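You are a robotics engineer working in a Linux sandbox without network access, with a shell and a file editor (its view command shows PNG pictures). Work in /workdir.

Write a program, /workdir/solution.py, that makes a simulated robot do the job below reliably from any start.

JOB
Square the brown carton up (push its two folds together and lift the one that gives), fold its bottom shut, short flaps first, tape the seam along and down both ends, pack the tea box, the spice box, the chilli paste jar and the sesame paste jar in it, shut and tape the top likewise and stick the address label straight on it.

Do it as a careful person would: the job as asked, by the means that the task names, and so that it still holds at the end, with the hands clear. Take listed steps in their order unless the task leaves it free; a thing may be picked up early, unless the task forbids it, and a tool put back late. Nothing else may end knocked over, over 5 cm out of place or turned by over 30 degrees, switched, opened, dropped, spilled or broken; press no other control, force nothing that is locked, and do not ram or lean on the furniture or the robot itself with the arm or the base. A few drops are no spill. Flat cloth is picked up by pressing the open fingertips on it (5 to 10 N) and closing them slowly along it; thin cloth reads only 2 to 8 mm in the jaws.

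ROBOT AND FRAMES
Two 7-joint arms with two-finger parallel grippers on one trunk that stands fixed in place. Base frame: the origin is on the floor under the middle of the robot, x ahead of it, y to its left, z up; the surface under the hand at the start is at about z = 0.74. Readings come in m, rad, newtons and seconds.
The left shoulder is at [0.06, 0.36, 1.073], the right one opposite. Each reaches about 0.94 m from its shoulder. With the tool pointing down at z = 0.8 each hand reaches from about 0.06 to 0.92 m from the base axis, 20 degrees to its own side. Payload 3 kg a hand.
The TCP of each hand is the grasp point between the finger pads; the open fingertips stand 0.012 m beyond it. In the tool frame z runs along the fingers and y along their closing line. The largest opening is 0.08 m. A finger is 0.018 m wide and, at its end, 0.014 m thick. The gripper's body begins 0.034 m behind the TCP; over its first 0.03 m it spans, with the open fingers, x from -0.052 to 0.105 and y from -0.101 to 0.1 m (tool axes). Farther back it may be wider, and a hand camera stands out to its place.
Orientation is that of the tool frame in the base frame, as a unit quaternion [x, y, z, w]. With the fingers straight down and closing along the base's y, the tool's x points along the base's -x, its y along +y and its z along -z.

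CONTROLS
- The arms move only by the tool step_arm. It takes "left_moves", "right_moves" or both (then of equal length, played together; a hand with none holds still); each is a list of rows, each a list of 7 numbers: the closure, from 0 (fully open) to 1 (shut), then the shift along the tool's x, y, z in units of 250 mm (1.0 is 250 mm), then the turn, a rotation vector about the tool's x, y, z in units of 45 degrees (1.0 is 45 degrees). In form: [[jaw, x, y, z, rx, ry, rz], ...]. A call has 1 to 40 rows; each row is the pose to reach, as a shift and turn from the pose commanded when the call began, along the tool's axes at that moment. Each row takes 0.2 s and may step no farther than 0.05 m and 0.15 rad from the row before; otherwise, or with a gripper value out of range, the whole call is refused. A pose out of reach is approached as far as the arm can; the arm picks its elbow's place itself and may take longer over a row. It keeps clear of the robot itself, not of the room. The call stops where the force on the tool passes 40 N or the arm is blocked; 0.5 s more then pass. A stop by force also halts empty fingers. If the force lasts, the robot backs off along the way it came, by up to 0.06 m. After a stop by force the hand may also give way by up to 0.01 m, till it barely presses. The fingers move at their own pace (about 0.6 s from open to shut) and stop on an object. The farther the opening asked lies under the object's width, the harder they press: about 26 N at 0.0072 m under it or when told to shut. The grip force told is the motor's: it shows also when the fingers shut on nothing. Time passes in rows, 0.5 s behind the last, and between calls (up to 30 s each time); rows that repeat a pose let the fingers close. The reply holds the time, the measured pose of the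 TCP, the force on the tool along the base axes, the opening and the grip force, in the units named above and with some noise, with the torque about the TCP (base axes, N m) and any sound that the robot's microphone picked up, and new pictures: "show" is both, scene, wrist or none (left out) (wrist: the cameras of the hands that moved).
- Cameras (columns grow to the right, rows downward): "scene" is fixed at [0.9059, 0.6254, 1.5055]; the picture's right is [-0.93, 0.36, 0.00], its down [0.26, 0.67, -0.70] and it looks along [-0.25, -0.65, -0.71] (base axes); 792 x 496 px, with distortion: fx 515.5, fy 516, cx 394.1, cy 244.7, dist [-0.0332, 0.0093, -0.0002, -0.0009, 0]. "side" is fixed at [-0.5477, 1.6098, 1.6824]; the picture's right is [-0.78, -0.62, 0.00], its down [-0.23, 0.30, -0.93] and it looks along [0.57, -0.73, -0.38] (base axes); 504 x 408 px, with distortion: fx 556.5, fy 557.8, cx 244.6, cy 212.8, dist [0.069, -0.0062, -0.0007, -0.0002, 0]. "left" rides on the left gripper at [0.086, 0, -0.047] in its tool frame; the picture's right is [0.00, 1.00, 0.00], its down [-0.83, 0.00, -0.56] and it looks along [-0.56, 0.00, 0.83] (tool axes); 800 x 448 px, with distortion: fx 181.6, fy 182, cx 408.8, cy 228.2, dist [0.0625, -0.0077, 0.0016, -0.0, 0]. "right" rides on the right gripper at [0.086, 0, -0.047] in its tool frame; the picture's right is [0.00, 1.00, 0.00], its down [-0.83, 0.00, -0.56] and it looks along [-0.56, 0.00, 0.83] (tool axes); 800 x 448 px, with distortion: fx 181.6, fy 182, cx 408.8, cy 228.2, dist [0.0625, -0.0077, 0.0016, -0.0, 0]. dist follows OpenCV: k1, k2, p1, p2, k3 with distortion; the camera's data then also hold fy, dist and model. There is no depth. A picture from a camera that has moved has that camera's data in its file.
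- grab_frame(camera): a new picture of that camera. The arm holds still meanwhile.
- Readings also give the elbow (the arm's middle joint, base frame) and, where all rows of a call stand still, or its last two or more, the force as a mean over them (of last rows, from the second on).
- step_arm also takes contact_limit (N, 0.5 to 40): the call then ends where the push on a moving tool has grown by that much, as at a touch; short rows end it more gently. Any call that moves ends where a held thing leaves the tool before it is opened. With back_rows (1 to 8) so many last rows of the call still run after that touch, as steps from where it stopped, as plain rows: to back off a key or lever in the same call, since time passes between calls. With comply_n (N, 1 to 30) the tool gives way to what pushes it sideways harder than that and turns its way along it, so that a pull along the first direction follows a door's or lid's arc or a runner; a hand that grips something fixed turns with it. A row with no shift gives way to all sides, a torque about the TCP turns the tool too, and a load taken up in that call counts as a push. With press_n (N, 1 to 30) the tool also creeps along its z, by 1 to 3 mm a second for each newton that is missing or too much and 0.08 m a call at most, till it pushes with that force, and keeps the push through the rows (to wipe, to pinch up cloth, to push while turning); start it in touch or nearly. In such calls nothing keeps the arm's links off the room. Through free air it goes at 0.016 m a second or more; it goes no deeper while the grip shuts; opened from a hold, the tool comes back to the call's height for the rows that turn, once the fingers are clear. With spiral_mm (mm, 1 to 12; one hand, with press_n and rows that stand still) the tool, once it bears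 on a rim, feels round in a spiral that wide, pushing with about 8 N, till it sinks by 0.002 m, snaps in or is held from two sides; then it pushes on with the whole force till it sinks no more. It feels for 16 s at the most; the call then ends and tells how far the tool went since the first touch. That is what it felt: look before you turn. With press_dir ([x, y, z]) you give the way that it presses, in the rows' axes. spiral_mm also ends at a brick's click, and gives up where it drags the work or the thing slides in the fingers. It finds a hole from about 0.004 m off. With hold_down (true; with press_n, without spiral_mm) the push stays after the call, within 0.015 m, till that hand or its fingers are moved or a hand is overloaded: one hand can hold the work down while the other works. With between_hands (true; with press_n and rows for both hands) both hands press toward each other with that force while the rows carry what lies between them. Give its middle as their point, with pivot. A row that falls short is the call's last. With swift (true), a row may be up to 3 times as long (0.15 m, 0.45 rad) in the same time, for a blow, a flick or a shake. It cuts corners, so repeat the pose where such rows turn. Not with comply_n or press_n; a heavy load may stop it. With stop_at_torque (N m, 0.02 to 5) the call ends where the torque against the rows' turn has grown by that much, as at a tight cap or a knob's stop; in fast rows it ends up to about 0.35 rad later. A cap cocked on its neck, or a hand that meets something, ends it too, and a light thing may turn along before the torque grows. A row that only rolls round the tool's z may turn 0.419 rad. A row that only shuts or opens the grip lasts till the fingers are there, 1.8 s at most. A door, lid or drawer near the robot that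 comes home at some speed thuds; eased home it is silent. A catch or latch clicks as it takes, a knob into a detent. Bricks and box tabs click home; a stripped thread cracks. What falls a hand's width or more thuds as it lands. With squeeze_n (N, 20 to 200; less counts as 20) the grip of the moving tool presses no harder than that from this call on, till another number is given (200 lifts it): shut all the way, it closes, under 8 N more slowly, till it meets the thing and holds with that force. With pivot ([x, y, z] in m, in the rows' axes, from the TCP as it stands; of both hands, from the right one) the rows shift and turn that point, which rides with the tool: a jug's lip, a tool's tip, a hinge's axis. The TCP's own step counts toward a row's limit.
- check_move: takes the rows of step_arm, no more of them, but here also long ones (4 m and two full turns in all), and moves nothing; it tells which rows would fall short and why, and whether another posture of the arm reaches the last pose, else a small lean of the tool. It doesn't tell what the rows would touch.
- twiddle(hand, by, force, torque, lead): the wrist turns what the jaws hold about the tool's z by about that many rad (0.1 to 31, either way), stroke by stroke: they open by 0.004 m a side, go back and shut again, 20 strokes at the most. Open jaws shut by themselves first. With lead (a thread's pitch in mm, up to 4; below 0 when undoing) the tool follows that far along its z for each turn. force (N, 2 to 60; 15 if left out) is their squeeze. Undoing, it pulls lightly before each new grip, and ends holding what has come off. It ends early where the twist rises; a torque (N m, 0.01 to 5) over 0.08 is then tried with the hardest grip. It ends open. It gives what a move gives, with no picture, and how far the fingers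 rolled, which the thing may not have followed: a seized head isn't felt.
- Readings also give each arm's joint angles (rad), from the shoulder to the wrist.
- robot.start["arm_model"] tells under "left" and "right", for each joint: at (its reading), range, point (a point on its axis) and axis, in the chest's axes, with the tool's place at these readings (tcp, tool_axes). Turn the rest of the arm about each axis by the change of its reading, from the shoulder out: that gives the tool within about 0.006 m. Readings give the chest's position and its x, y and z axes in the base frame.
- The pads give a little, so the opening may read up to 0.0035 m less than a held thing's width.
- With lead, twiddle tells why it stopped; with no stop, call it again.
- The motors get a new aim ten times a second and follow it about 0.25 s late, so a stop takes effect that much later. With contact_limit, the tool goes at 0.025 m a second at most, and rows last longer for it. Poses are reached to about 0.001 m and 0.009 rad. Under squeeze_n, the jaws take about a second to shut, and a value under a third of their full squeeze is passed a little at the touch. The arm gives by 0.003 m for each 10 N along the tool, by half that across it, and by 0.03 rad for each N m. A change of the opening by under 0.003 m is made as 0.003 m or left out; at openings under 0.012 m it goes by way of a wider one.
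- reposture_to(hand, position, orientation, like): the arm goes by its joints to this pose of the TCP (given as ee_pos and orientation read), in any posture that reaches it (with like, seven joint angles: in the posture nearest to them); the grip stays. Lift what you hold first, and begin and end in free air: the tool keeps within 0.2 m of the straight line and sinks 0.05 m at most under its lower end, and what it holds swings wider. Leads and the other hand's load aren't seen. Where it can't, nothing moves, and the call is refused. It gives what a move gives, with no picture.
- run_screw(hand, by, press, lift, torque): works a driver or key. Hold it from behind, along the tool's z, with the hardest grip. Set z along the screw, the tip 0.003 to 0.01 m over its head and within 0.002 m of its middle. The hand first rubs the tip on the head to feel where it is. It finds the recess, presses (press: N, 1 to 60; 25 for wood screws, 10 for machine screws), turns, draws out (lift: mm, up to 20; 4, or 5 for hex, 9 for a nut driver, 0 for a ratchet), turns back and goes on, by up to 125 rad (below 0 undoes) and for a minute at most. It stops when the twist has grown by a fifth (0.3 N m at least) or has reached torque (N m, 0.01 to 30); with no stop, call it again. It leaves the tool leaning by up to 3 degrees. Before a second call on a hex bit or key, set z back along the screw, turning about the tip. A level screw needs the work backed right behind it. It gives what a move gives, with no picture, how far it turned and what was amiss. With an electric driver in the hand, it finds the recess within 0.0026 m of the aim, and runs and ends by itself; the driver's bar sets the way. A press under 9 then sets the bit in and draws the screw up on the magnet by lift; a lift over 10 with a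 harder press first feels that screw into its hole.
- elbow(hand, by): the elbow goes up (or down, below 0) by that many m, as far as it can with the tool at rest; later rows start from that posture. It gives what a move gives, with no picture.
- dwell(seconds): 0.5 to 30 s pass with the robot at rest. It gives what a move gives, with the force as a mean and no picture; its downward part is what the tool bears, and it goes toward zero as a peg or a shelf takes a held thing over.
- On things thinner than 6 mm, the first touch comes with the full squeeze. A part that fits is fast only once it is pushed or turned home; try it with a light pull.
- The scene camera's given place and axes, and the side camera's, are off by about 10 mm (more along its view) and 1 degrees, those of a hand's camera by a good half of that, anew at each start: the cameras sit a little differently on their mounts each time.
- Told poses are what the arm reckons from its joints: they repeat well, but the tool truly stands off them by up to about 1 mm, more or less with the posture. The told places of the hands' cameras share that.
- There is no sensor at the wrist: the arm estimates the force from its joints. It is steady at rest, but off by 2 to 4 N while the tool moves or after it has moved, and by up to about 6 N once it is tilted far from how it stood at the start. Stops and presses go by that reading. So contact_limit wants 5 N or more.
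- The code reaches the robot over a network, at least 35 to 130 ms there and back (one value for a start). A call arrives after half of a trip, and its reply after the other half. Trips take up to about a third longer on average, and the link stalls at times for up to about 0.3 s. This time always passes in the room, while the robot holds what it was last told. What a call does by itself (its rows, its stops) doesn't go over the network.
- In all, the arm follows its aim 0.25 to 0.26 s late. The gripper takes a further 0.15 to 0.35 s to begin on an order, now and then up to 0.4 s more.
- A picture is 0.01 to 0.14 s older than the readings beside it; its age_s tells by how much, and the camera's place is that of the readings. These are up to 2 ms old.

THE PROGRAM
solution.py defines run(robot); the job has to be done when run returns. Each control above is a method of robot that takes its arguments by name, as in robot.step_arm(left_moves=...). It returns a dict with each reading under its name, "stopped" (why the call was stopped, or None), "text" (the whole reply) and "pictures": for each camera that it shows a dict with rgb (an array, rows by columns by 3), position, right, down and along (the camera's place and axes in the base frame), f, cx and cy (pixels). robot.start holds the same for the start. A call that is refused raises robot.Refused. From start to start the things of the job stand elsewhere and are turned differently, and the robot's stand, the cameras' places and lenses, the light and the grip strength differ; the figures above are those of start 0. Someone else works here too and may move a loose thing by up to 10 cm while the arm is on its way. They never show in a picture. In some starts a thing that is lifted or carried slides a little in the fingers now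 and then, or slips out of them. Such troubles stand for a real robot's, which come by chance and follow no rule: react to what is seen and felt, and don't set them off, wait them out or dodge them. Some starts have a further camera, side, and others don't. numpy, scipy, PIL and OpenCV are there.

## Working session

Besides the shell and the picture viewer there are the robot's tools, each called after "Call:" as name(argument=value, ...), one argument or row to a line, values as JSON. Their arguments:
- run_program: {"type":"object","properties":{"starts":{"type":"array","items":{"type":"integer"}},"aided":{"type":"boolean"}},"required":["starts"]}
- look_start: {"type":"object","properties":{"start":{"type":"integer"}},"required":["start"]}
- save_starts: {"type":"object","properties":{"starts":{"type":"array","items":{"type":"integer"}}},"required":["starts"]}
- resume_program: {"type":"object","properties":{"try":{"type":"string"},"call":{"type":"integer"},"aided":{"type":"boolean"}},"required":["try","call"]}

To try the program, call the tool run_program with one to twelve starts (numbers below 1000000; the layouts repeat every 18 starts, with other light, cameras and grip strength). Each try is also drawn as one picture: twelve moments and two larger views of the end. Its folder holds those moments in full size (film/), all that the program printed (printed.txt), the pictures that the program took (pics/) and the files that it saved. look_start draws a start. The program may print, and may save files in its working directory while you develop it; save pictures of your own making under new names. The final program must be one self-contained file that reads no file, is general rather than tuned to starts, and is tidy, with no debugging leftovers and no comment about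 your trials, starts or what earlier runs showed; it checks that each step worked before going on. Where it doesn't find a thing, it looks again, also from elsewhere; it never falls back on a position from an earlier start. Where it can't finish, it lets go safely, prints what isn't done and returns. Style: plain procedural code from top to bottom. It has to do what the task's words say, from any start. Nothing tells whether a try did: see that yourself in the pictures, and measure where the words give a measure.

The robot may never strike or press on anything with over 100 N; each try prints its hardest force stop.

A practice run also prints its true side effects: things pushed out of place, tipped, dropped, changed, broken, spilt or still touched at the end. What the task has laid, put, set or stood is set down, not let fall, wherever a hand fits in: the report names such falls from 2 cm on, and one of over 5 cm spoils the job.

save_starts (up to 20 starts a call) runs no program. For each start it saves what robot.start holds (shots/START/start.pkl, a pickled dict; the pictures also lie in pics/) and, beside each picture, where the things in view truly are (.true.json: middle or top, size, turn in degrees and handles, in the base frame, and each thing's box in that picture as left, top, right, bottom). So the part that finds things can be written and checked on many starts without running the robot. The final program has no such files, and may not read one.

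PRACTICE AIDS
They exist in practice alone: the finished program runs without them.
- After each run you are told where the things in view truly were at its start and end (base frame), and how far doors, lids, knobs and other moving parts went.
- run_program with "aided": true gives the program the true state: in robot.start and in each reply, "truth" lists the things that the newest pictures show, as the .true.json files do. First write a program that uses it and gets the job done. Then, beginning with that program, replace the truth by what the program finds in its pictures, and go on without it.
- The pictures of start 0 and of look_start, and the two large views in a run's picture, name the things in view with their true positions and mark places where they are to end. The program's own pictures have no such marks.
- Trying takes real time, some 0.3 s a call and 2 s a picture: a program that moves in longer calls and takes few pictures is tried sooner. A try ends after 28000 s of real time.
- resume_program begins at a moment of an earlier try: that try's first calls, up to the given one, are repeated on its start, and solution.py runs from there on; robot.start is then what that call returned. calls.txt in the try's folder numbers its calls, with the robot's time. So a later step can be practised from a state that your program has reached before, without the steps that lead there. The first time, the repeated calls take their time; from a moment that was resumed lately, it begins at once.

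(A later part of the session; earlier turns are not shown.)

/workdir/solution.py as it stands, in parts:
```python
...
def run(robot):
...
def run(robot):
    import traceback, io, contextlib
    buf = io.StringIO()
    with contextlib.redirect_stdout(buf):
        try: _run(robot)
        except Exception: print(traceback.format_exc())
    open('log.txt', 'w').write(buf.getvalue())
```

View /workdir/pics/a.jpg

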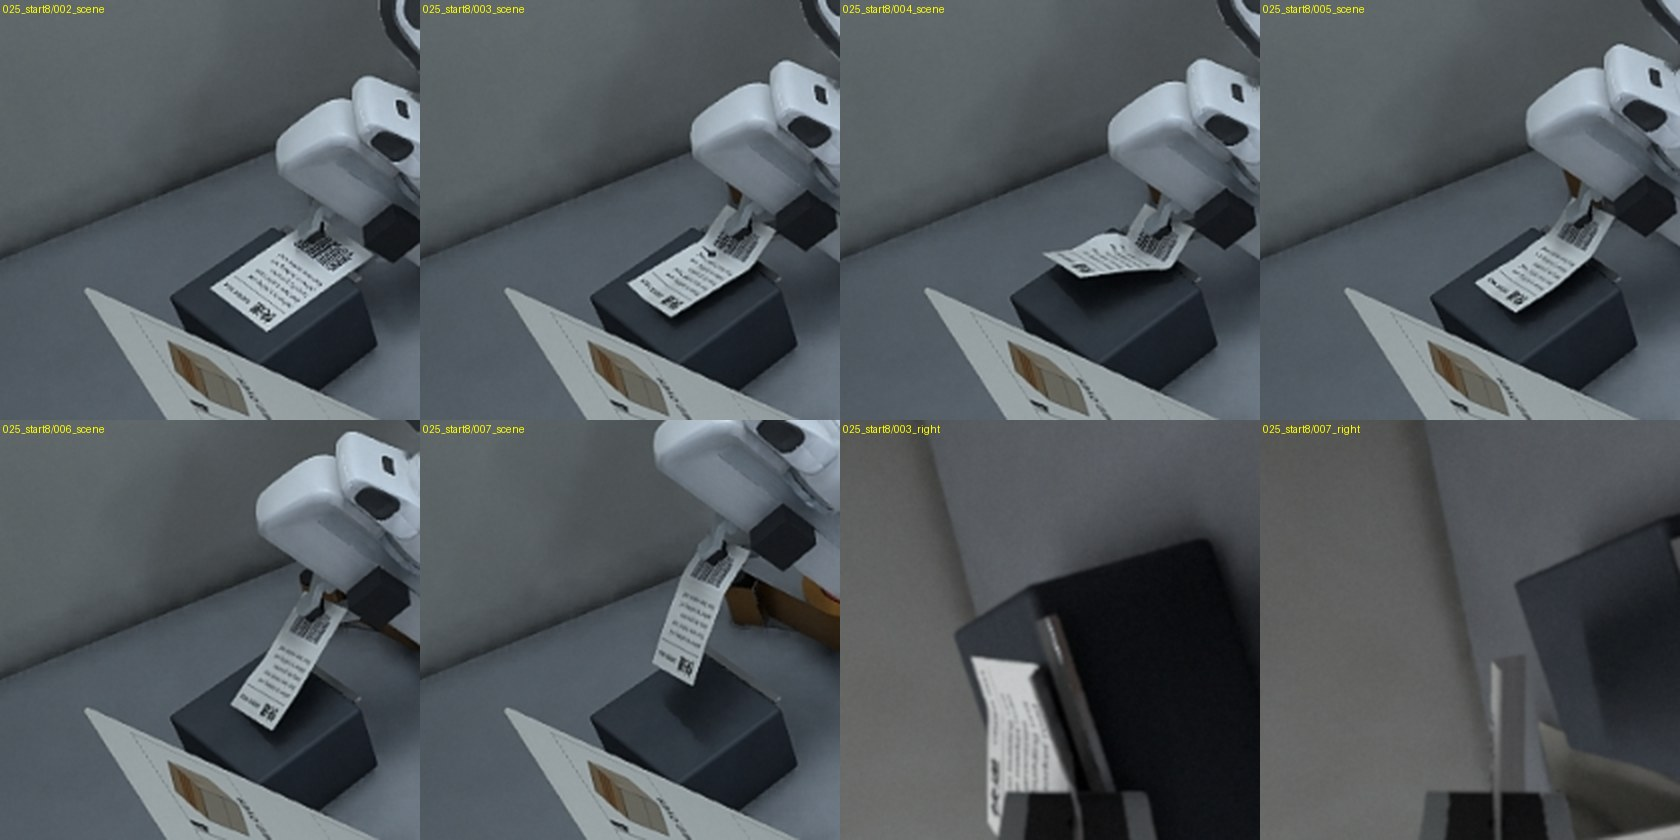

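```bash
cd /workdir; ls; ls dev runs; cat dev/lib0.py; cat mk.sh out.sh dev/tail.py
```

```text
__pycache__
cam.py
dev
kin.py
mk.sh
mont.py
out.sh
pics
runs
shots
solution.py
start0
truth.py
dev:
e1.py
e2.py
e3.py
e4.py
lib0.py
tail.py
tp.py

runs:
002_start3
003_start3
004_start13
005_start5
006_start5
007_start8
008_start8
009_start8
010_start8
011_start8
012_start8
013_start8
014_start8
015_start8
016_start8
017_start8
018_start8
019_start8
020_start8
021_start8
022_start8
023_start8
024_start8
025_start8
import numpy as np, cv2, pickle
from scipy.spatial.transform import Rotation as Rot, Slerp
np.set_printoptions(precision=4, suppress=True, linewidth=200)
TABLE = 0.74
S = {}
def V(*a): return np.array(a, float)
def unit(v):
    v = np.asarray(v, float); return v / np.linalg.norm(v)
def rot(axis, deg): return Rot.from_rotvec(unit(axis) * np.radians(deg)).as_matrix()
X, Y, Z = np.eye(3)
DOWN = np.diag([-1., 1., -1.])
def down(yaw=0): return rot(Z, yaw) @ DOWN
def frame(z, x):
    z = unit(z); x = unit(x - z * (x @ z)); return np.column_stack([x, np.cross(z, x), z])
def measured(h):
    r = S['last']
    return V(*r[h + '_ee_pos']), Rot.from_quat(r[h + '_orientation']).as_matrix()
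def begin(robot, jaws=None):
    S['robot'] = robot; S['last'] = robot.start
    S['cmd'] = {h: measured(h) for h in ('left', 'right')}
    S['jaw'] = {h: (1.0 if robot.start[h + '_finger_force'] > 3 else float(np.clip(1 - robot.start[h + '_width'] / 0.08, 0, 1))) for h in ('left', 'right')}
    if jaws: S['jaw'].update(jaws)
def force(h): return V(*S['last'][h + '_wrist_force'])
def go(left=None, right=None, v=0.2, w=0.7, show=None, hold=0, quiet=False, **kw):
    """left/right: list of (pos, R, jaw) waypoints, None entries keep the value"""
    paths = {h: p for h, p in (('left', left), ('right', right)) if p is not None}
    for h in paths:
        if isinstance(paths[h], tuple): paths[h] = [paths[h]]
    n = max(len(p) for p in paths.values())
    cur = {h: (*S['cmd'][h], S['jaw'][h]) for h in paths}
    rows = {h: [] for h in paths}
    for i in range(n):
        nxt = {}
        k = 1
        for h, p in paths.items():
            t = tuple(p[min(i, len(p) - 1)]) + (None,) * 3
            nxt[h] = tuple(cur[h][j] if t[j] is None else t[j] for j in range(3))
            d = np.linalg.norm(nxt[h][0] - cur[h][0]); a = Rot.from_matrix(cur[h][1].T @ nxt[h][1]).magnitude()
            k = max(k, int(np.ceil(d / min(0.049, v * 0.2) - 1e-6)), int(np.ceil(a / min(0.145, w * 0.2) - 1e-6)))
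        for h in paths:
            rv = Rot.from_matrix(cur[h][1].T @ nxt[h][1]).as_rotvec()
            for j in range(1, k + 1):
                rows[h].append((cur[h][0] + (nxt[h][0] - cur[h][0]) * j / k, cur[h][1] @ Rot.from_rotvec(rv * j / k).as_matrix(), nxt[h][2]))
        cur = nxt
    for h in rows: rows[h] += [rows[h][-1]] * hold
    total = len(next(iter(rows.values())))
    i = 0
    while i < total:
        m = min(40, total - i)
        for h in rows:
            for j in range(m):
                if Rot.from_matrix(S['cmd'][h][1].T @ rows[h][i + j][1]).magnitude() > 2.2: m = j; break
        args = {}
        for h in rows:
            p0, R0 = S['cmd'][h]
            args[h + '_moves'] = [[float(j), *map(float, R0.T @ (p - p0) / 0.25), *map(float, Rot.from_matrix(R0.T @ R).as_rotvec() / (np.pi / 4))] for p, R, j in rows[h][i:i + m]]
        i += m
        if show and i >= total: args['show'] = show
        r = S['robot'].step_arm(**args, **kw)
        S['last'] = r; S['n'] = S.get('n', 0) + 1
        for h in rows:
            S['cmd'][h] = rows[h][i - 1][:2]; S['jaw'][h] = rows[h][i - 1][2]
        if not quiet:
            print(f"[{S['n']}]", *(f"{h[0]}: {np.round(measured(h)[0]*1000).astype(int)} e{np.round((measured(h)[0]-S['cmd'][h][0])*1000).astype(int)} a{np.degrees(Rot.from_matrix(measured(h)[1].T@S['cmd'][h][1]).magnitude()):.0f} F{np.round(force(h)).astype(int)} w{r[h+'_width']*1000:.0f}" for h in rows), (r['stopped'] or '')[:70], r.get('sound', ''))
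        extra = [l for l in r['text'].split('\n') if not l.startswith(('t:', 'left_', 'right_', 'chest', 'left joints', 'right joints', 'stops so')) and l != r['stopped']]
        if extra: print('      !!', extra)
        if 'out of reach' in r['text']: r['stopped'] = 'out of reach'
        if r['stopped'] or 'press_n' in kw or 'comply_n' in kw:
            for h in rows: S['cmd'][h] = measured(h)
        if r['stopped']: break
    return r
def tr(r, *keys):
    T = r.get('truth')
    if isinstance(T, dict): T = T.get('things', T)
    for t in T or []:
        if not keys or any(k in t['name'] for k in keys):
            if 'now' in t: print('   ', t['name'][13:], t['now'], end=';')
            else: print('   ', {k: v for k, v in t.items() if k not in ('box',)})
    print()
def thing(name, r=None):
    T = (r or S['last']).get('truth')
    return next((t for t in T if t['name'] == name), None)
def cs(r):
    out = []
    for t in r['truth']:
        n = t['name']
        if n == 'brown carton': out.insert(0, f"C{t['centre']} y{t['yaw']} t{t['tilt']}")
        elif n.endswith('inside'): out.insert(1, f"I{t['top']}")
        elif 'now' in t: out.append(''.join(w[0] for w in n.split()[2:]) + f"={t['now']:.0f}")
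    print('     ', *out[:2], *sorted(out[2:], key=lambda s: s[1:]))
    return r
def P(h): return S['cmd'][h][0]
def O(h): return S['cmd'][h][1]
def shift(h, a, yaw, b, yaw2, z):
    a = V(*a, z); b = V(*b, z + 0.001); up = V(0, 0, 0.12)
    go(**{h: [(a + up, down(yaw), 0), (a,)]}, quiet=True)
    go(**{h: (None, None, 1)}, squeeze_n=20, hold=4, quiet=True)
    go(**{h: [(a + up,), (b + up, down(yaw2)), (b + up * .1,), (b + up * .03,), (b,)]}, quiet=True)
    go(**{h: [(None, None, 0)] * 4 + [(b + up,)]}, quiet=True)
def sn(a): return np.sin(np.radians(a))
def cn(a): return np.cos(np.radians(a))
def at(point, R, local, jaw=None): return (point - R @ local, R, jaw)
def qs():
    print('      q', *(np.round(S['last'][h + '_joint angles'], 2) for h in ('left', 'right')))
def seq(l): return {h: [x[h] for x in l] for h in l[0]}
def on_flap(hinge, inward, ang, r, R, jaw=1, gap=0, side=1):
    u = inward * sn(ang) + Z * cn(ang); n = side * (-inward * cn(ang) + Z * sn(ang))
    off = .0017 + gap + (.014 + .04 * (1 - jaw)) * abs(n @ R[:, 1]) + .0087 * abs(n @ R[:, 0])
    return at(hinge + r * u + off * n, R, V(0, 0, .0123), jaw)
def ft(h):
    r = S['last']; print('      FT', r[h + '_wrist_force'], r[h + '_torque'], r[h + '_finger_force'], r[h + '_width'])
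def others(r):
    for t in r['truth']:
        if not t['name'].startswith(('brown carton', 'tea', 'spice', 'chilli', 'sesame', 'address', 'carton leaf')): print('     ', {k: v for k, v in t.items() if k != 'box'})
    return r
def gn(r):
    t = thing('red tape gun', r)
    if t: print('      gun', t['centre'], t['yaw'], t['tilt'], t['foot_top_z'], t.get('handles'), end='')
    ft('right')
    for t in r['truth']:
        if not t['name'].startswith(('brown carton', 'tea', 'spice', 'chilli', 'sesame', 'address', 'carton leaf', 'red tape', 'label feeder')): print('     ', {k: v for k, v in t.items() if k != 'box'})
    return r
def ok(r):
    if r['stopped']: raise RuntimeError(r['stopped'])
    return r
def elb(h, by):
    r = S['robot'].elbow(hand=h, by=by); S['last'] = r; S['cmd'][h] = measured(h); S['n'] = S.get('n', 0) + 1
    print('      elbow', h, r[h + '_elbow'], r[h + '_joint angles'], r['t'], r['stopped'])
#!/bin/bash
cd /workdir; cat "$@" > solution.py; python3 -m py_compile solution.py
#!/bin/bash
d=$(ls -d /workdir/runs/* | sort -V | tail -1); echo $d $(date +%T) calls: $(wc -l < $d/calls.txt); cat $(find $d -name log.txt) $d/printed.txt | grep -v '^ *\.\?$' | sed 's/  */ /g' | cut -c1-${2:-260} | tail -${1:-60}

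_run = run
def run(robot):
    import traceback, io, contextlib
    buf = io.StringIO()
    with contextlib.redirect_stdout(buf):
        try: _run(robot)
        except Exception: print(traceback.format_exc())
    open('log.txt', 'w').write(buf.getvalue())
```

```bash
cd /workdir; cat cam.py truth.py kin.py mont.py; cat dev/e2.py dev/tp.py
```

```text
import json, numpy as np, cv2
from PIL import Image
def load(path):
    path=path.replace('.png','')
    c=json.load(open(path+'.json'))
    for k in ('position','right','down','along','dist'): c[k]=np.array(c[k],float)
    c['rgb']=np.array(Image.open(path+'.png').convert('RGB'))
    return c
def project(c,P):
    d=np.asarray(P,float)-c['position']
    z=d@c['along']; z=np.where(z>1e-3,z,np.nan)
    x=d@c['right']/z; y=d@c['down']/z
    k1,k2,p1,p2,k3=c['dist']; r2=x*x+y*y
    r2=np.where(r2<6.5,r2,np.nan)
    g=1+k1*r2+k2*r2**2+k3*r2**3
    return np.stack([c['f']*(x*g+2*p1*x*y+p2*(r2+2*x*x))+c['cx'],c['fy']*(y*g+p1*(r2+2*y*y)+2*p2*x*y)+c['cy']],-1)
def ray(c,uv):
    K=np.array([[c['f'],0,c['cx']],[0,c['fy'],c['cy']],[0,0,1]])
    n=cv2.undistortPointsIter(np.asarray(uv,float).reshape(-1,1,2),K,c['dist'],None,None,(3,50,1e-9)).reshape(-1,2)
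    d=n[:,:1]*c['right']+n[:,1:]*c['down']+c['along']
    return (d/np.linalg.norm(d,axis=1,keepdims=True)).reshape(np.shape(uv)[:-1]+(3,))
def onz(c,uv,z):
    d=ray(c,uv); return c['position']+d*((z-c['position'][2])/d[...,2:])
def tri(cs,uvs):
    A=np.zeros((3,3));b=np.zeros(3)
    for c,uv in zip(cs,uvs):
        d=ray(c,uv);M=np.eye(3)-np.outer(d,d);A+=M;b+=M@c['position']
    return np.linalg.solve(A,b)
def ortho(c,o,ex,ey,xr,yr,res,grid=0.01,gam=0.7):
    xs=np.arange(xr[0],xr[1],res);ys=np.arange(yr[1],yr[0],-res)
    P=np.asarray(o)+xs[None,:,None]*np.asarray(ex)+ys[:,None,None]*np.asarray(ey)
    uv=np.nan_to_num(project(c,P),nan=-9).astype('float32')
    im=cv2.remap(c['rgb'],uv[...,0],uv[...,1],cv2.INTER_CUBIC)
    im=(255*(im/255.)**gam).astype('uint8')
    if grid:
        ov=im.copy()
        for g in np.arange(np.ceil(xr[0]/grid),xr[1]/grid):
            u=int(round((g*grid-xr[0])/res)); cv2.line(ov,(u,0),(u,len(ys)),(0,255,255) if g%5 else (255,255,0),1)
        for g in np.arange(np.ceil(yr[0]/grid),yr[1]/grid):
            u=int(round((yr[1]-g*grid)/res)); cv2.line(ov,(0,u),(len(xs),u),(0,255,255) if g%5 else (255,255,0),1)
        im=cv2.addWeighted(im,0.72,ov,0.28,0)
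        for g in np.arange(np.ceil(xr[0]/grid),xr[1]/grid):
            if g%5==0: cv2.putText(im,'%d'%round(g*grid*1000),(int((g*grid-xr[0])/res)+2,12),0,0.4,(255,255,0),1)
        for g in np.arange(np.ceil(yr[0]/grid),yr[1]/grid):
            if g%5==0: cv2.putText(im,'%d'%round(g*grid*1000),(2,int((yr[1]-g*grid)/res)-2),0,0.4,(255,255,0),1)
    return im
def save(name,ims,cols):
    h=max(i.shape[0] for i in ims);w=max(i.shape[1] for i in ims)
    W=np.zeros((h*((len(ims)+cols-1)//cols),w*cols,3),'uint8')
    for k,i in enumerate(ims): W[h*(k//cols):h*(k//cols)+i.shape[0],w*(k%cols):w*(k%cols)+i.shape[1]]=i
    Image.fromarray(W).save('/workdir/pics/'+name,quality=90)
import json,glob,pickle
def truth(s):
    d={}
    for f in glob.glob(f'shots/{s}/pics/*.true.json'):
        for t in json.load(open(f))['things']:
            d[t['name']]=t
    return d
import numpy as np
exec(open('/workdir/dev/lib0.py').read())
LO=np.array([-2.862,-1.728,-2.862,.105,-2.862,-.576,-3.648]); HI=np.array([2.862,1.728,2.862,3.037,2.862,3.124,2.077])
def nrm(v): return v/np.linalg.norm(v,axis=-1,keepdims=True)
def dot(a,b): return (a*b).sum(-1)
def ik(h,p,R):
    """all solutions (n,7) in reading convention, elbows, wrists"""
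    if h=='left':
        M=np.diag([1,-1,1.]); p=M@p; R=M@R@M
    sh=V(.06,-.36,1.073); z=R[:,2]
    q7=np.linspace(LO[6],HI[6],116)
    x6=-R[:,0]*np.cos(q7)[:,None]+R[:,1]*np.sin(q7)[:,None]
    a6=np.cross(x6,z)
    w=p-.207*z-.088*x6; d=w-sh; L=np.linalg.norm(d,axis=1); dn=d/L[:,None]
    l1,l2=np.hypot(.316,.0825),np.hypot(.384,.0825)
    out=[]
    with np.errstate(invalid='ignore'):
        g=np.arccos((l1*l1+l2*l2-L*L)/(2*l1*l2))
        q4=2*np.pi-np.arctan2(.316,.0825)-np.arctan2(.384,.0825)-g
        b=np.arccos((L*L+l2*l2-l1*l1)/(2*L*l2))+np.arctan2(.0825,.384)
        u,v=dot(dn,x6),dn@z
        for s in (1,-1):
            ph=np.arctan2(v,u)+s*np.arccos(np.cos(b)/np.hypot(u,v))
            z5=x6*np.cos(ph)[:,None]+z*np.sin(ph)[:,None]
            q6=(np.pi/2-ph+1.8)%(2*np.pi)-1.8
            a4=nrm(np.cross(dn,z5))
            q5=np.arctan2(dot(np.cross(a4,a6),z5),dot(a4,a6))
            e=w-.384*z5+.0825*np.cross(a4,z5)
            z3=z5*np.cos(q4)[:,None]-np.cross(a4,z5)*np.sin(q4)[:,None]
            for s2 in (1,-1):
                q2=s2*np.arccos(z3[:,2]); q1=np.arctan2(s2*z3[:,1],s2*z3[:,0])
                a2=np.stack([-np.sin(q1),np.cos(q1),0*q1],1)
                q3=np.arctan2(dot(np.cross(a2,a4),z3),dot(a2,a4))
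                out.append(np.column_stack([q1,q2,q3,q4,q5,q6,q7,e,w]))
    o=np.vstack(out); o=o[~np.isnan(o).any(1)]
    if h=='left': o[:,[8,11]]*=-1
    return o
def best(h,p,R,zmin=1.0):
    o=ik(h,p,R)
    o=o[o[:,9]>zmin]
    if not len(o): return -9,None
    lo=LO.copy(); lo[3]=.6
    m=np.minimum(o[:,:7]-lo,HI-o[:,:7]).min(1); i=m.argmax()
    return m[i],o[i]
if __name__=='__main__':
    o=ik('right',V(.6,.006,.931),rot(X,42)@down(0)); q=V(0.16,0.43,0.38,2.,0.97,0.59,-0.31); print(o[np.abs(o[:,:7]-q).sum(1).argmin()])
    o=ik('left',V(.601,.156,.93),rot(X,-42)@down(0)); q=V(-0.55,0.38,0.81,2.19,0.76,0.66,-0.41); print(o[np.abs(o[:,:7]-q).sum(1).argmin()])
    # max tilt by direction of the fingers
    for h in ('right',):
      for p in [(.45,0,.95),(.55,0,.95),(.65,0,.95),(.75,0,.95),(.55,.1,.95),(.65,.1,.95),(.65,-.1,.95),(.75,-.1,.95),(.75,-.2,.95),(.6,0,1.15),(.7,0,1.15),(.9,0,.95),(.35,0,.95)]:
        row=[]
        for az in range(0,360,30):
            t=-5
            while t<90 and best(h,V(*p),rot(rot(Z,az)@Y,-(t+5))@down(60))[0]>.12: t+=5
            row.append(t)
        print(p,row)
import sys
from PIL import Image, ImageDraw
# usage: mont.py out cols scale [crop=l,t,r,b] files...
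out,cols,sc=sys.argv[1],int(sys.argv[2]),float(sys.argv[3])
import os
if os.path.exists('/workdir/pics/'+out): os.remove('/workdir/pics/'+out)
crop=None; ims=[]; gam=1
import numpy as np
for a in sys.argv[4:]:
    if a.startswith('crop='):
        crop=None if a=='crop=' else tuple(map(int,a[5:].split(','))); continue
    if a.startswith('gam='): gam=float(a[4:]); continue
    im=Image.open(a).convert('RGB')
    if gam!=1: im=Image.fromarray((255*(np.array(im)/255.)**gam).astype('uint8'))
    if crop: im=im.crop(crop)
    im=im.resize((int(im.width*sc),int(im.height*sc)),Image.LANCZOS)
    ImageDraw.Draw(im).text((3,3),'/'.join(x for x in a.split('/')[-3:] if x not in('pics','film')).replace('.png',''),fill='yellow')
    ims.append(im)
w=max(i.width for i in ims);h=max(i.height for i in ims)
W=Image.new('RGB',(w*cols,h*((len(ims)+cols-1)//cols)))
for k,i in enumerate(ims): W.paste(i,(w*(k%cols),h*(k//cols)))
W.save('/workdir/pics/'+out,quality=88); print(W.size)
def run(robot):
    begin(robot)
    c = V(0.598, 0.082, TABLE); F = rot(Z, 5)
    W = lambda x, y, z: c + F @ V(x, y, z)
    K = V(-.0087, 0, .0123)
    L = lambda y, z, t: at(W(0, y, z), F @ rot(X, -t) @ down(-90), K, 0)
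    R = lambda y, z, t=22: at(W(0, y, z), F @ rot(X, t) @ down(90), K, 0)
    d = .007
    go(left=L(.105-d,.003,8), right=R(-.255+d,.009), v=.02)
    rad = lambda a: .15 - np.interp(a, [0, 12, 40, 90, 120], [.007, .007, .005, .004, .002])
    arc = lambda a: R(-.105 - rad(a) * cn(a), .0035 + rad(a) * sn(a), np.interp(a, [0, 40, 90, 136], [22, 28, 25, 10]))
    lft = lambda a: L(np.interp(a, [0, 12, 40, 83, 90, 105, 120, 136], [.098, .098, .102, .107, .116, .137, .165, .25]), np.interp(a, [0, 30, 80, 90], [.003, .003, .011, .012]), np.interp(a, [0, 30, 80], [8, 8, 30]))
    last = 2
    for a in (30, 62, 82, 94, 110, 122, 138):
        cs(go(left=[lft(b) for b in range(last + 4, a + 1, 4)], right=[arc(b) for b in range(last + 4, a + 1, 4)], v=.1, show='scene', hold=2)); last = a
    cs(go(left=[(None,)], right=[R(-.105 - .16 * cn(a), .0035 + .16 * sn(a), 10) for a in range(130, 60, -10)] + [(W(0,-.25,.3),)], v=.1, show='scene'))
    cs(go(left=[(P('left') + V(0,0,.25),)], show='scene'))
c = V(.6285, .055, .9187); F = rot(Z, 4); T = V(0, 0, .0123)
def setup(robot):
    begin(robot)
    p, R = measured('right'); Rv = R @ rot(Y, 17)
    S['loc'] = V(-.1925, -.0335, -.002)
    t = thing('red tape gun')
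    if t: print('roller', Rv.T @ (V(*t['centre']) - p) + V(-.1415, -.051, 0))
def rl(x, z, th):
    Rv = F @ rot(Y, th) @ rot(X, 90) @ down(0)
    return (c + F @ V(x, 0, z) - Rv @ S['loc'], Rv @ rot(Y, -17), 1)
def st(r):
    t = thing('red tape gun'); p, R = measured('right'); Rv = R @ rot(Y, 17)
    if t: print('      in hand', np.round(1000 * Rv.T @ (V(*t['centre']) - p)), np.round(1000 * Rv.T @ (V(*t['handles'][0]) - p)), 'FL', r['left_wrist_force'], r['right_torque'])
    for t in r['truth']:
        if not t['name'].startswith(('brown carton', 'tea', 'spice', 'chilli', 'sesame', 'address', 'carton leaf', 'red tape', 'label feeder')): print('     ', {k: v for k, v in t.items() if k != 'box'})
    return cs(r)
```

```bash
cd /workdir; for r in 011 012 015 016 018 019 020 024 025; do echo "=== $r"; d=$(ls -d runs/${r}_*); python3 - <<EOF
s=open('$d/solution.py').read()
i=s.rfind('def run(robot):',0,s.find('_run = run'))
print(s[i:s.find('_run = run')].strip())
EOF
done
```

```text
=== 011
def run(robot):
    begin(robot)
    c = V(0.588, 0.101, TABLE + .078); F = rot(Z, 3)
    def hands(c, M, gap):
        return dict(left=(c + M @ V(0, gap, .03), M @ rot(X, -90) @ down(0), .45), right=(c + M @ V(0, -gap, .03), M @ rot(X, 90) @ down(0), .45))
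    def seq(l): return {h: [x[h] for x in l] for h in ('left', 'right')}
    go(**hands(c + V(0,0,.15), F, .16)); qs()
    cs(go(**hands(c, F, .16), v=.1, show='both')); qs()
    cs(go(**hands(c, F, .1085 + .0123 - .003), v=.04, show='scene'))
    c2 = V(.6, .08, TABLE + .127)
    cs(go(**seq([hands(c + V(0,0,.085), F, .118), hands(c2 + V(0,0,.035), rot(Y, 90), .118)]), v=.1, w=.5, show='scene')); qs()
    cs(go(**hands(c2, rot(Y, 90), .118), v=.04, show='scene'))
    cs(go(**seq([hands(c2, rot(Y, 90), .17), hands(c2 + V(0,0,.15), rot(Y, 90), .17)]), v=.1, show='both'))
=== 012
def run(robot):
    begin(robot)
    c = V(.6, .08, TABLE + .126)
    def sh(a, r=.04, gap=0):
        return dict(left=on_flap(c + V(0,.1065,.047), -Y, a, r, rot(X,-42) @ down(0), gap=gap), right=on_flap(c + V(0,-.1065,.047), Y, a, r, rot(X,42) @ down(0), gap=gap))
    go(**sh(0, .1, .04))
    for A in (45, 100):
        cs(go(**seq([sh(0, gap=.02)] + [sh(a) for a in np.linspace(0, A, 10)]), v=.08, show='scene')); qs()
        cs(go(**seq([sh(a, gap=.01) for a in np.linspace(A, -10, 5)]), v=.1, show='scene'))
    lg = lambda a, gap=0: on_flap(c + V(-.0765,0,.051), X, a, .055, rot(Y,-30) @ down(0), gap=gap)
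    go(left=(P('left') + V(0,.1,.2),), right=[(P('right') + V(0,-.05,.15),)])
    go(right=[(lg(0,.02)[0] + V(0,0,.12), lg(0)[1]), lg(0,.02)])
    for A in (10, 20, 40, 60):
        cs(go(right=lg(A), v=.03, show='scene'))
=== 015
def run(robot):
    begin(robot)
    c = V(.6, .08, TABLE + .126)
    def sh(a, r=.04, gap=0):
        t = np.interp(a, [90, 125], [42, 32]); r = np.interp(a, [90, 135], [.04, .032])
        return dict(left=on_flap(c + V(0,.1065,.047), -Y, a, r, rot(X,-t) @ down(0), gap=gap), right=on_flap(c + V(0,-.1065,.047), Y, a, r, rot(X,t) @ down(0), gap=gap))
    for A in (120, 135):
        cs(go(**seq([sh(a) for a in np.linspace(30, A, 10)]), v=.05, show='scene', hold=3))
        cs(go(**seq([sh(a, gap=.003) for a in np.linspace(A, 40, 6)]), v=.1, show='scene'))
    go(left=(P('left') + V(0,.15,.15),), right=(P('right') + V(0,-.05,.15),))
    # turn by a pinch on the near long flap
    g = lambda a, dz=0, j=1: (c + rot(Z, a) @ V(-.0765, 0, .126 - .015 + dz), down(90 + a), j)
    go(right=[g(0, .05, .5), g(0, 0, .5)])
    cs(go(right=g(0), hold=4, show='scene', squeeze_n=30))
    cs(go(right=[g(a, .001) for a in range(6, 91, 6)], show='scene')); qs()
    cs(go(right=[g(90, 0, .5)] * 4 + [g(90, .05, .5)], show='scene'))
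    def lg(a, r=.05, gap=0, t=30):
        return dict(left=on_flap(c + V(0,.0765,.051), -Y, a, r, rot(X,-t) @ down(-90), gap=gap, jaw=.3), right=on_flap(c + V(0,-.0765,.051), Y, a, r, rot(X,t) @ down(90), gap=gap, jaw=.3))
    go(**seq([lg(0, .12, .02), lg(0, .055, .02)]))
    for A in (10, 25, 45, 60):
        r = cs(go(**lg(A), v=.03, show='scene', hold=2))
        if r['stopped']: break
=== 016
def run(robot):
    begin(robot)
    c = V(.604, .079, TABLE + .126)
    T = V(0, 0, .0123)
    RL = rot(X, -12) @ down(-90)
    lg = lambda s, a, r, gap=0, t=55, dx=0: on_flap(c + V(dx, s * .0765, .051), -s * Y, a, r, rot(X, -s * t) @ down(-90 * s), gap=gap)
    go(right=[(P('right') + V(0, -.1, .02), lg(-1, 0, .07)[1], 1), lg(-1, 0, .069, .02)], squeeze_n=200)
    hp = c + V(0, .01, .047)
    go(left=at(hp - RL[:, 2] * .11, RL, T, 0))
    cs(go(left=at(hp, RL, T, 0), v=.06, show='both', hold=2))
    rr = lambda a: np.interp(a, [0, 45, 90], [.069, .055, .05])
    for A in ([0, 5, 10], [15, 20, 30], [40, 50, 60], [70, 80, 90]):
        r = cs(go(right=[lg(-1, a, rr(a)) for a in A], v=.05, show='scene', hold=2))
        if r['stopped']: return
    go(left=[at(hp - RL[:, 2] * .11, RL, T, 0), lg(1, 0, .13, .02), lg(1, 0, .069, .02)])
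    for A in ([0, 5, 10, 15, 20, 30], [40, 50, 60, 70, 80, 90]):
        r = cs(go(left=[lg(1, a, rr(a)) for a in A], v=.05, show='scene', hold=2))
        if r['stopped']: return
    cs(go(left=[lg(1, a, .05, .005) for a in (70, 50, 30)] + [lg(1, 0, .15)], right=[lg(-1, a, .05, .005) for a in (70, 50, 30)] + [lg(-1, 0, .15)], v=.1, show='scene'))
    G = rot(Z, -5); g = V(.678, -.526, .769) + G @ V(-.05, -.017, 0)
    go(right=[(g + V(0, 0, .2), down(-5), 0), (g + V(0, 0, .05), None, .3)])
    others(go(right=(g,), v=.06, show='both')); ft('right')
    go(right=(g, None, 1), hold=5); ft('right')
    others(go(right=(g + V(0, 0, .1),), v=.06, show='both', hold=4)); ft('right')
=== 018
def run(robot):
    begin(robot)
    c = V(.607, .083, TABLE + .126)
    T = V(0, 0, .0123)
    RL = O('left')
    lg = lambda s, a, r, gap=0, t=55, dx=0, jaw=1: on_flap(c + V(dx, s * .0765, .051), -s * Y, a, r, rot(X, -s * t) @ down(-90 * s), gap=gap, jaw=jaw)
    rr = lambda a: np.interp(a, [0, 45, 90], [.069, .055, .05])
    go(left=[(P('left') - RL[:, 2] * .11,), lg(1, 0, .13, .02), lg(1, 0, .069, .02)])
    cs(go(right=[lg(-1, 90, .05, jaw=0)] * 4 + [lg(-1, 90, .05, -.004, jaw=0)], v=.02, hold=3, show='scene'))
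    cs(go(right=[lg(-1, 90, .05, -.008, jaw=0)], v=.02, hold=3, show='scene'))
    for A in ([0, 5, 10], [15, 20, 30], [40, 50, 60, 70, 80, 90]):
        r = cs(go(left=[lg(1, a, rr(a)) for a in A], v=.05, show='scene', hold=2))
        if r['stopped']: return
    cs(go(left=[lg(1, a, .05, .005) for a in (70, 50, 30)] + [lg(1, 0, .15)], right=[lg(-1, a, .05, .005) for a in (70, 50, 30)] + [lg(-1, 0, .15)], v=.1, show='scene'))
    G = rot(Z, -5); g = V(.678, -.526, .769) + G @ V(-.05, -.017, 0)
    go(right=[(g + V(0, 0, .2), down(-5), 0), (g + V(0, 0, .05), None, .3)], quiet=True)
    for k in range(3):
        go(right=[(None, None, .3)] * 4 + [(g,)], v=.06, quiet=True)
        go(right=(g, None, 1), hold=5, quiet=True)
        if not go(right=(g + V(0, 0, .15),), v=.1)['stopped']: break
    gn(go(right=[(V(.6, -.4, 1.1),), (V(.72, -.2, 1.17), rot(Y, 100) @ rot(X, 90) @ down(0))], show='both')); qs()
=== 019
def run(robot):
    setup(robot)
    RL = F @ rot(Y, -25) @ down(0); hp = c + F @ V(-.05, 0, .003)
    go(left=[(P('left') + V(0, .03, .05),), at(hp + V(0, 0, .1), RL, T, .25)], right=(P('right') + V(.03, 0, 0),), v=.1)
    st(go(left=at(hp - Z * .003, RL, T, .25), v=.05, hold=3, show='both'))
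    go(right=[rl(.15, .04, 100), rl(.135, -.045, 100)], v=.08); qs()
    st(go(right=rl(.122, -.045, 100), v=.02, hold=3, show='scene'))
    st(go(right=rl(.116, -.045, 100), v=.02, hold=3, show='scene'))
    st(go(right=rl(.116, -.02, 100), v=.03, hold=3, show='scene'))
    st(go(right=rl(.116, 0, 100), v=.03, hold=3, show='scene'))
    st(go(right=[rl(.108 + .01 * cn(a), .01 * sn(a), 100) for a in (30, 60, 90)], v=.03, hold=3, show='scene'))
    st(go(right=rl(.06, .009, 100), left=(None,), v=.03, hold=3, show='both'))
=== 020
def run(robot):
    setup(robot)
    st(go(right=[rl(.118, -.04, 95), rl(.117, -.04, 89)], v=.03, w=.2, hold=3, show='scene'))
    st(go(right=rl(.117, 0, 88), v=.03, hold=3, show='scene'))
    st(go(right=[rl(.107 + .010 * cn(a), .010 * sn(a), 88 - a / 9) for a in (30, 60, 90)], v=.03, hold=3, show='scene'))
    st(go(right=rl(.06, .009, 85), left=(None,), v=.03, hold=3, show='both'))
    st(go(right=rl(.01, .009, 98), left=(None,), v=.03, hold=3, show='both'))
    RL = F @ rot(X, -35) @ down(-90); hp = c + F @ V(0, .055, 0)
    st(go(left=[(P('left') + V(0, 0, .06),), (P('left') + V(0, .15, .06),), at(hp + V(0, .05, .06), RL, T, 0)], show='both'))
    st(go(left=[at(hp + V(0, 0, .03), RL, T, 0), at(hp + Z * .001, RL, T, 0)], v=.05, hold=3, show='both'))
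    st(go(right=rl(-.107, .009, 70), left=(None,), v=.04, hold=3, show='both'))
    st(go(right=[rl(-.107 - .010 * sn(a), .010 * cn(a), 70 - a * .55) for a in (15, 30, 45, 60, 75, 90)], left=(None,), v=.08, hold=3, show='both'))
    st(go(right=rl(-.117, -.045, 20), left=(None,), v=.03, hold=3, show='both')); qs()
    for th in (40, 52, 62):
        st(go(right=rl(-.118, -.045, th), left=(None,), v=.08, hold=3, show='both'))
=== 024
def run(robot):
    begin(robot)
    F5 = np.eye(3); T = V(0, 0, .0123)
    def H(c, F, th, gap, t):
        gap += .0087 * abs(sn(t))
        return {h: at(c + F @ V(0, s * gap, 0), F @ rot(Y, th) @ rot(X, -90 * s) @ down(0) @ rot(Y, t), T, .2) for h, s in (('left', 1), ('right', -1))}
    m = V(.604, .079, TABLE + .14)
    ok(go(**H(m + Z * .16, F5, -90, .11, 20), quiet=True))
    for t in (20, 0, 8, -8, 20):
        print('tilt', t)
        ok(go(**H(m, F5, -90, .09, t), v=.1, quiet=True))
        ok(go(**H(m, F5, -90, .072, t), v=.04, hold=3))
        ok(go(**H(m - Z * .008, F5, -90, .072, t), v=.02, hold=3))
        r = ok(go(**H(m + Z * .03, F5, -90, .072, t), v=.04, hold=3, show='scene')); print(thing('brown carton')['centre'])
        ok(go(**seq([H(m, F5, -90, .072, t), H(m, F5, -90, .09, t)]), v=.04, quiet=True))
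    ok(go(**H(m + Z * .16, F5, -90, .11, 20), quiet=True))
    c = V(.604, .079, TABLE + .126)
    def lg(a, r=.06, gap=0):
        t = np.interp(a, [-160, -90, 0], [25, 15, 12])
        return {h: on_flap(c + V(0, s * .0765, .051), -s * Y, a, r, rot(X, -s * t) @ down(-90 * s), gap=gap, side=-1) for h, s in (('left', 1), ('right', -1))}
    ok(go(**lg(0, .11, .01), quiet=True)); ok(go(**lg(0, .06, .01), v=.08, quiet=True))
    for A in (-100, -135, -165):
        cs(ok(go(**seq([lg(a) for a in np.linspace(0, A, 15)]), v=.08, show='scene', hold=2)))
        cs(ok(go(**seq([lg(a, gap=.003) for a in np.linspace(A, 0, 10)]), v=.1, show='scene', hold=2, quiet=True)))
=== 025
def run(robot):
    begin(robot)
    u = rot(Z, 16) @ X
    g = V(.892, -.435, .815) - u * .047
    R = rot(Z, -20) @ rot(Y, -55) @ down(90); z = R[:, 2]; b = unit(V(z[0], z[1], 0))
    ok(go(right=[(g - b * .04 + Z * .12, R, .55)], left=(V(.72, -.1, .92), rot(Z, -55) @ rot(Y, -50) @ down(0)), show='both')); qs()
    lb(ok(go(right=[(g - b * .04,), (g,)], left=(None,), v=.06, show='both'))); qs()
    lb(ok(go(right=[(g, None, 1)], left=(None,), hold=4, show='both')))
    for dz in (.01, .03, .06, .12):
        lb(go(right=[(g + Z * dz,)], left=(None,), v=.03, hold=2, show='both'))
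```

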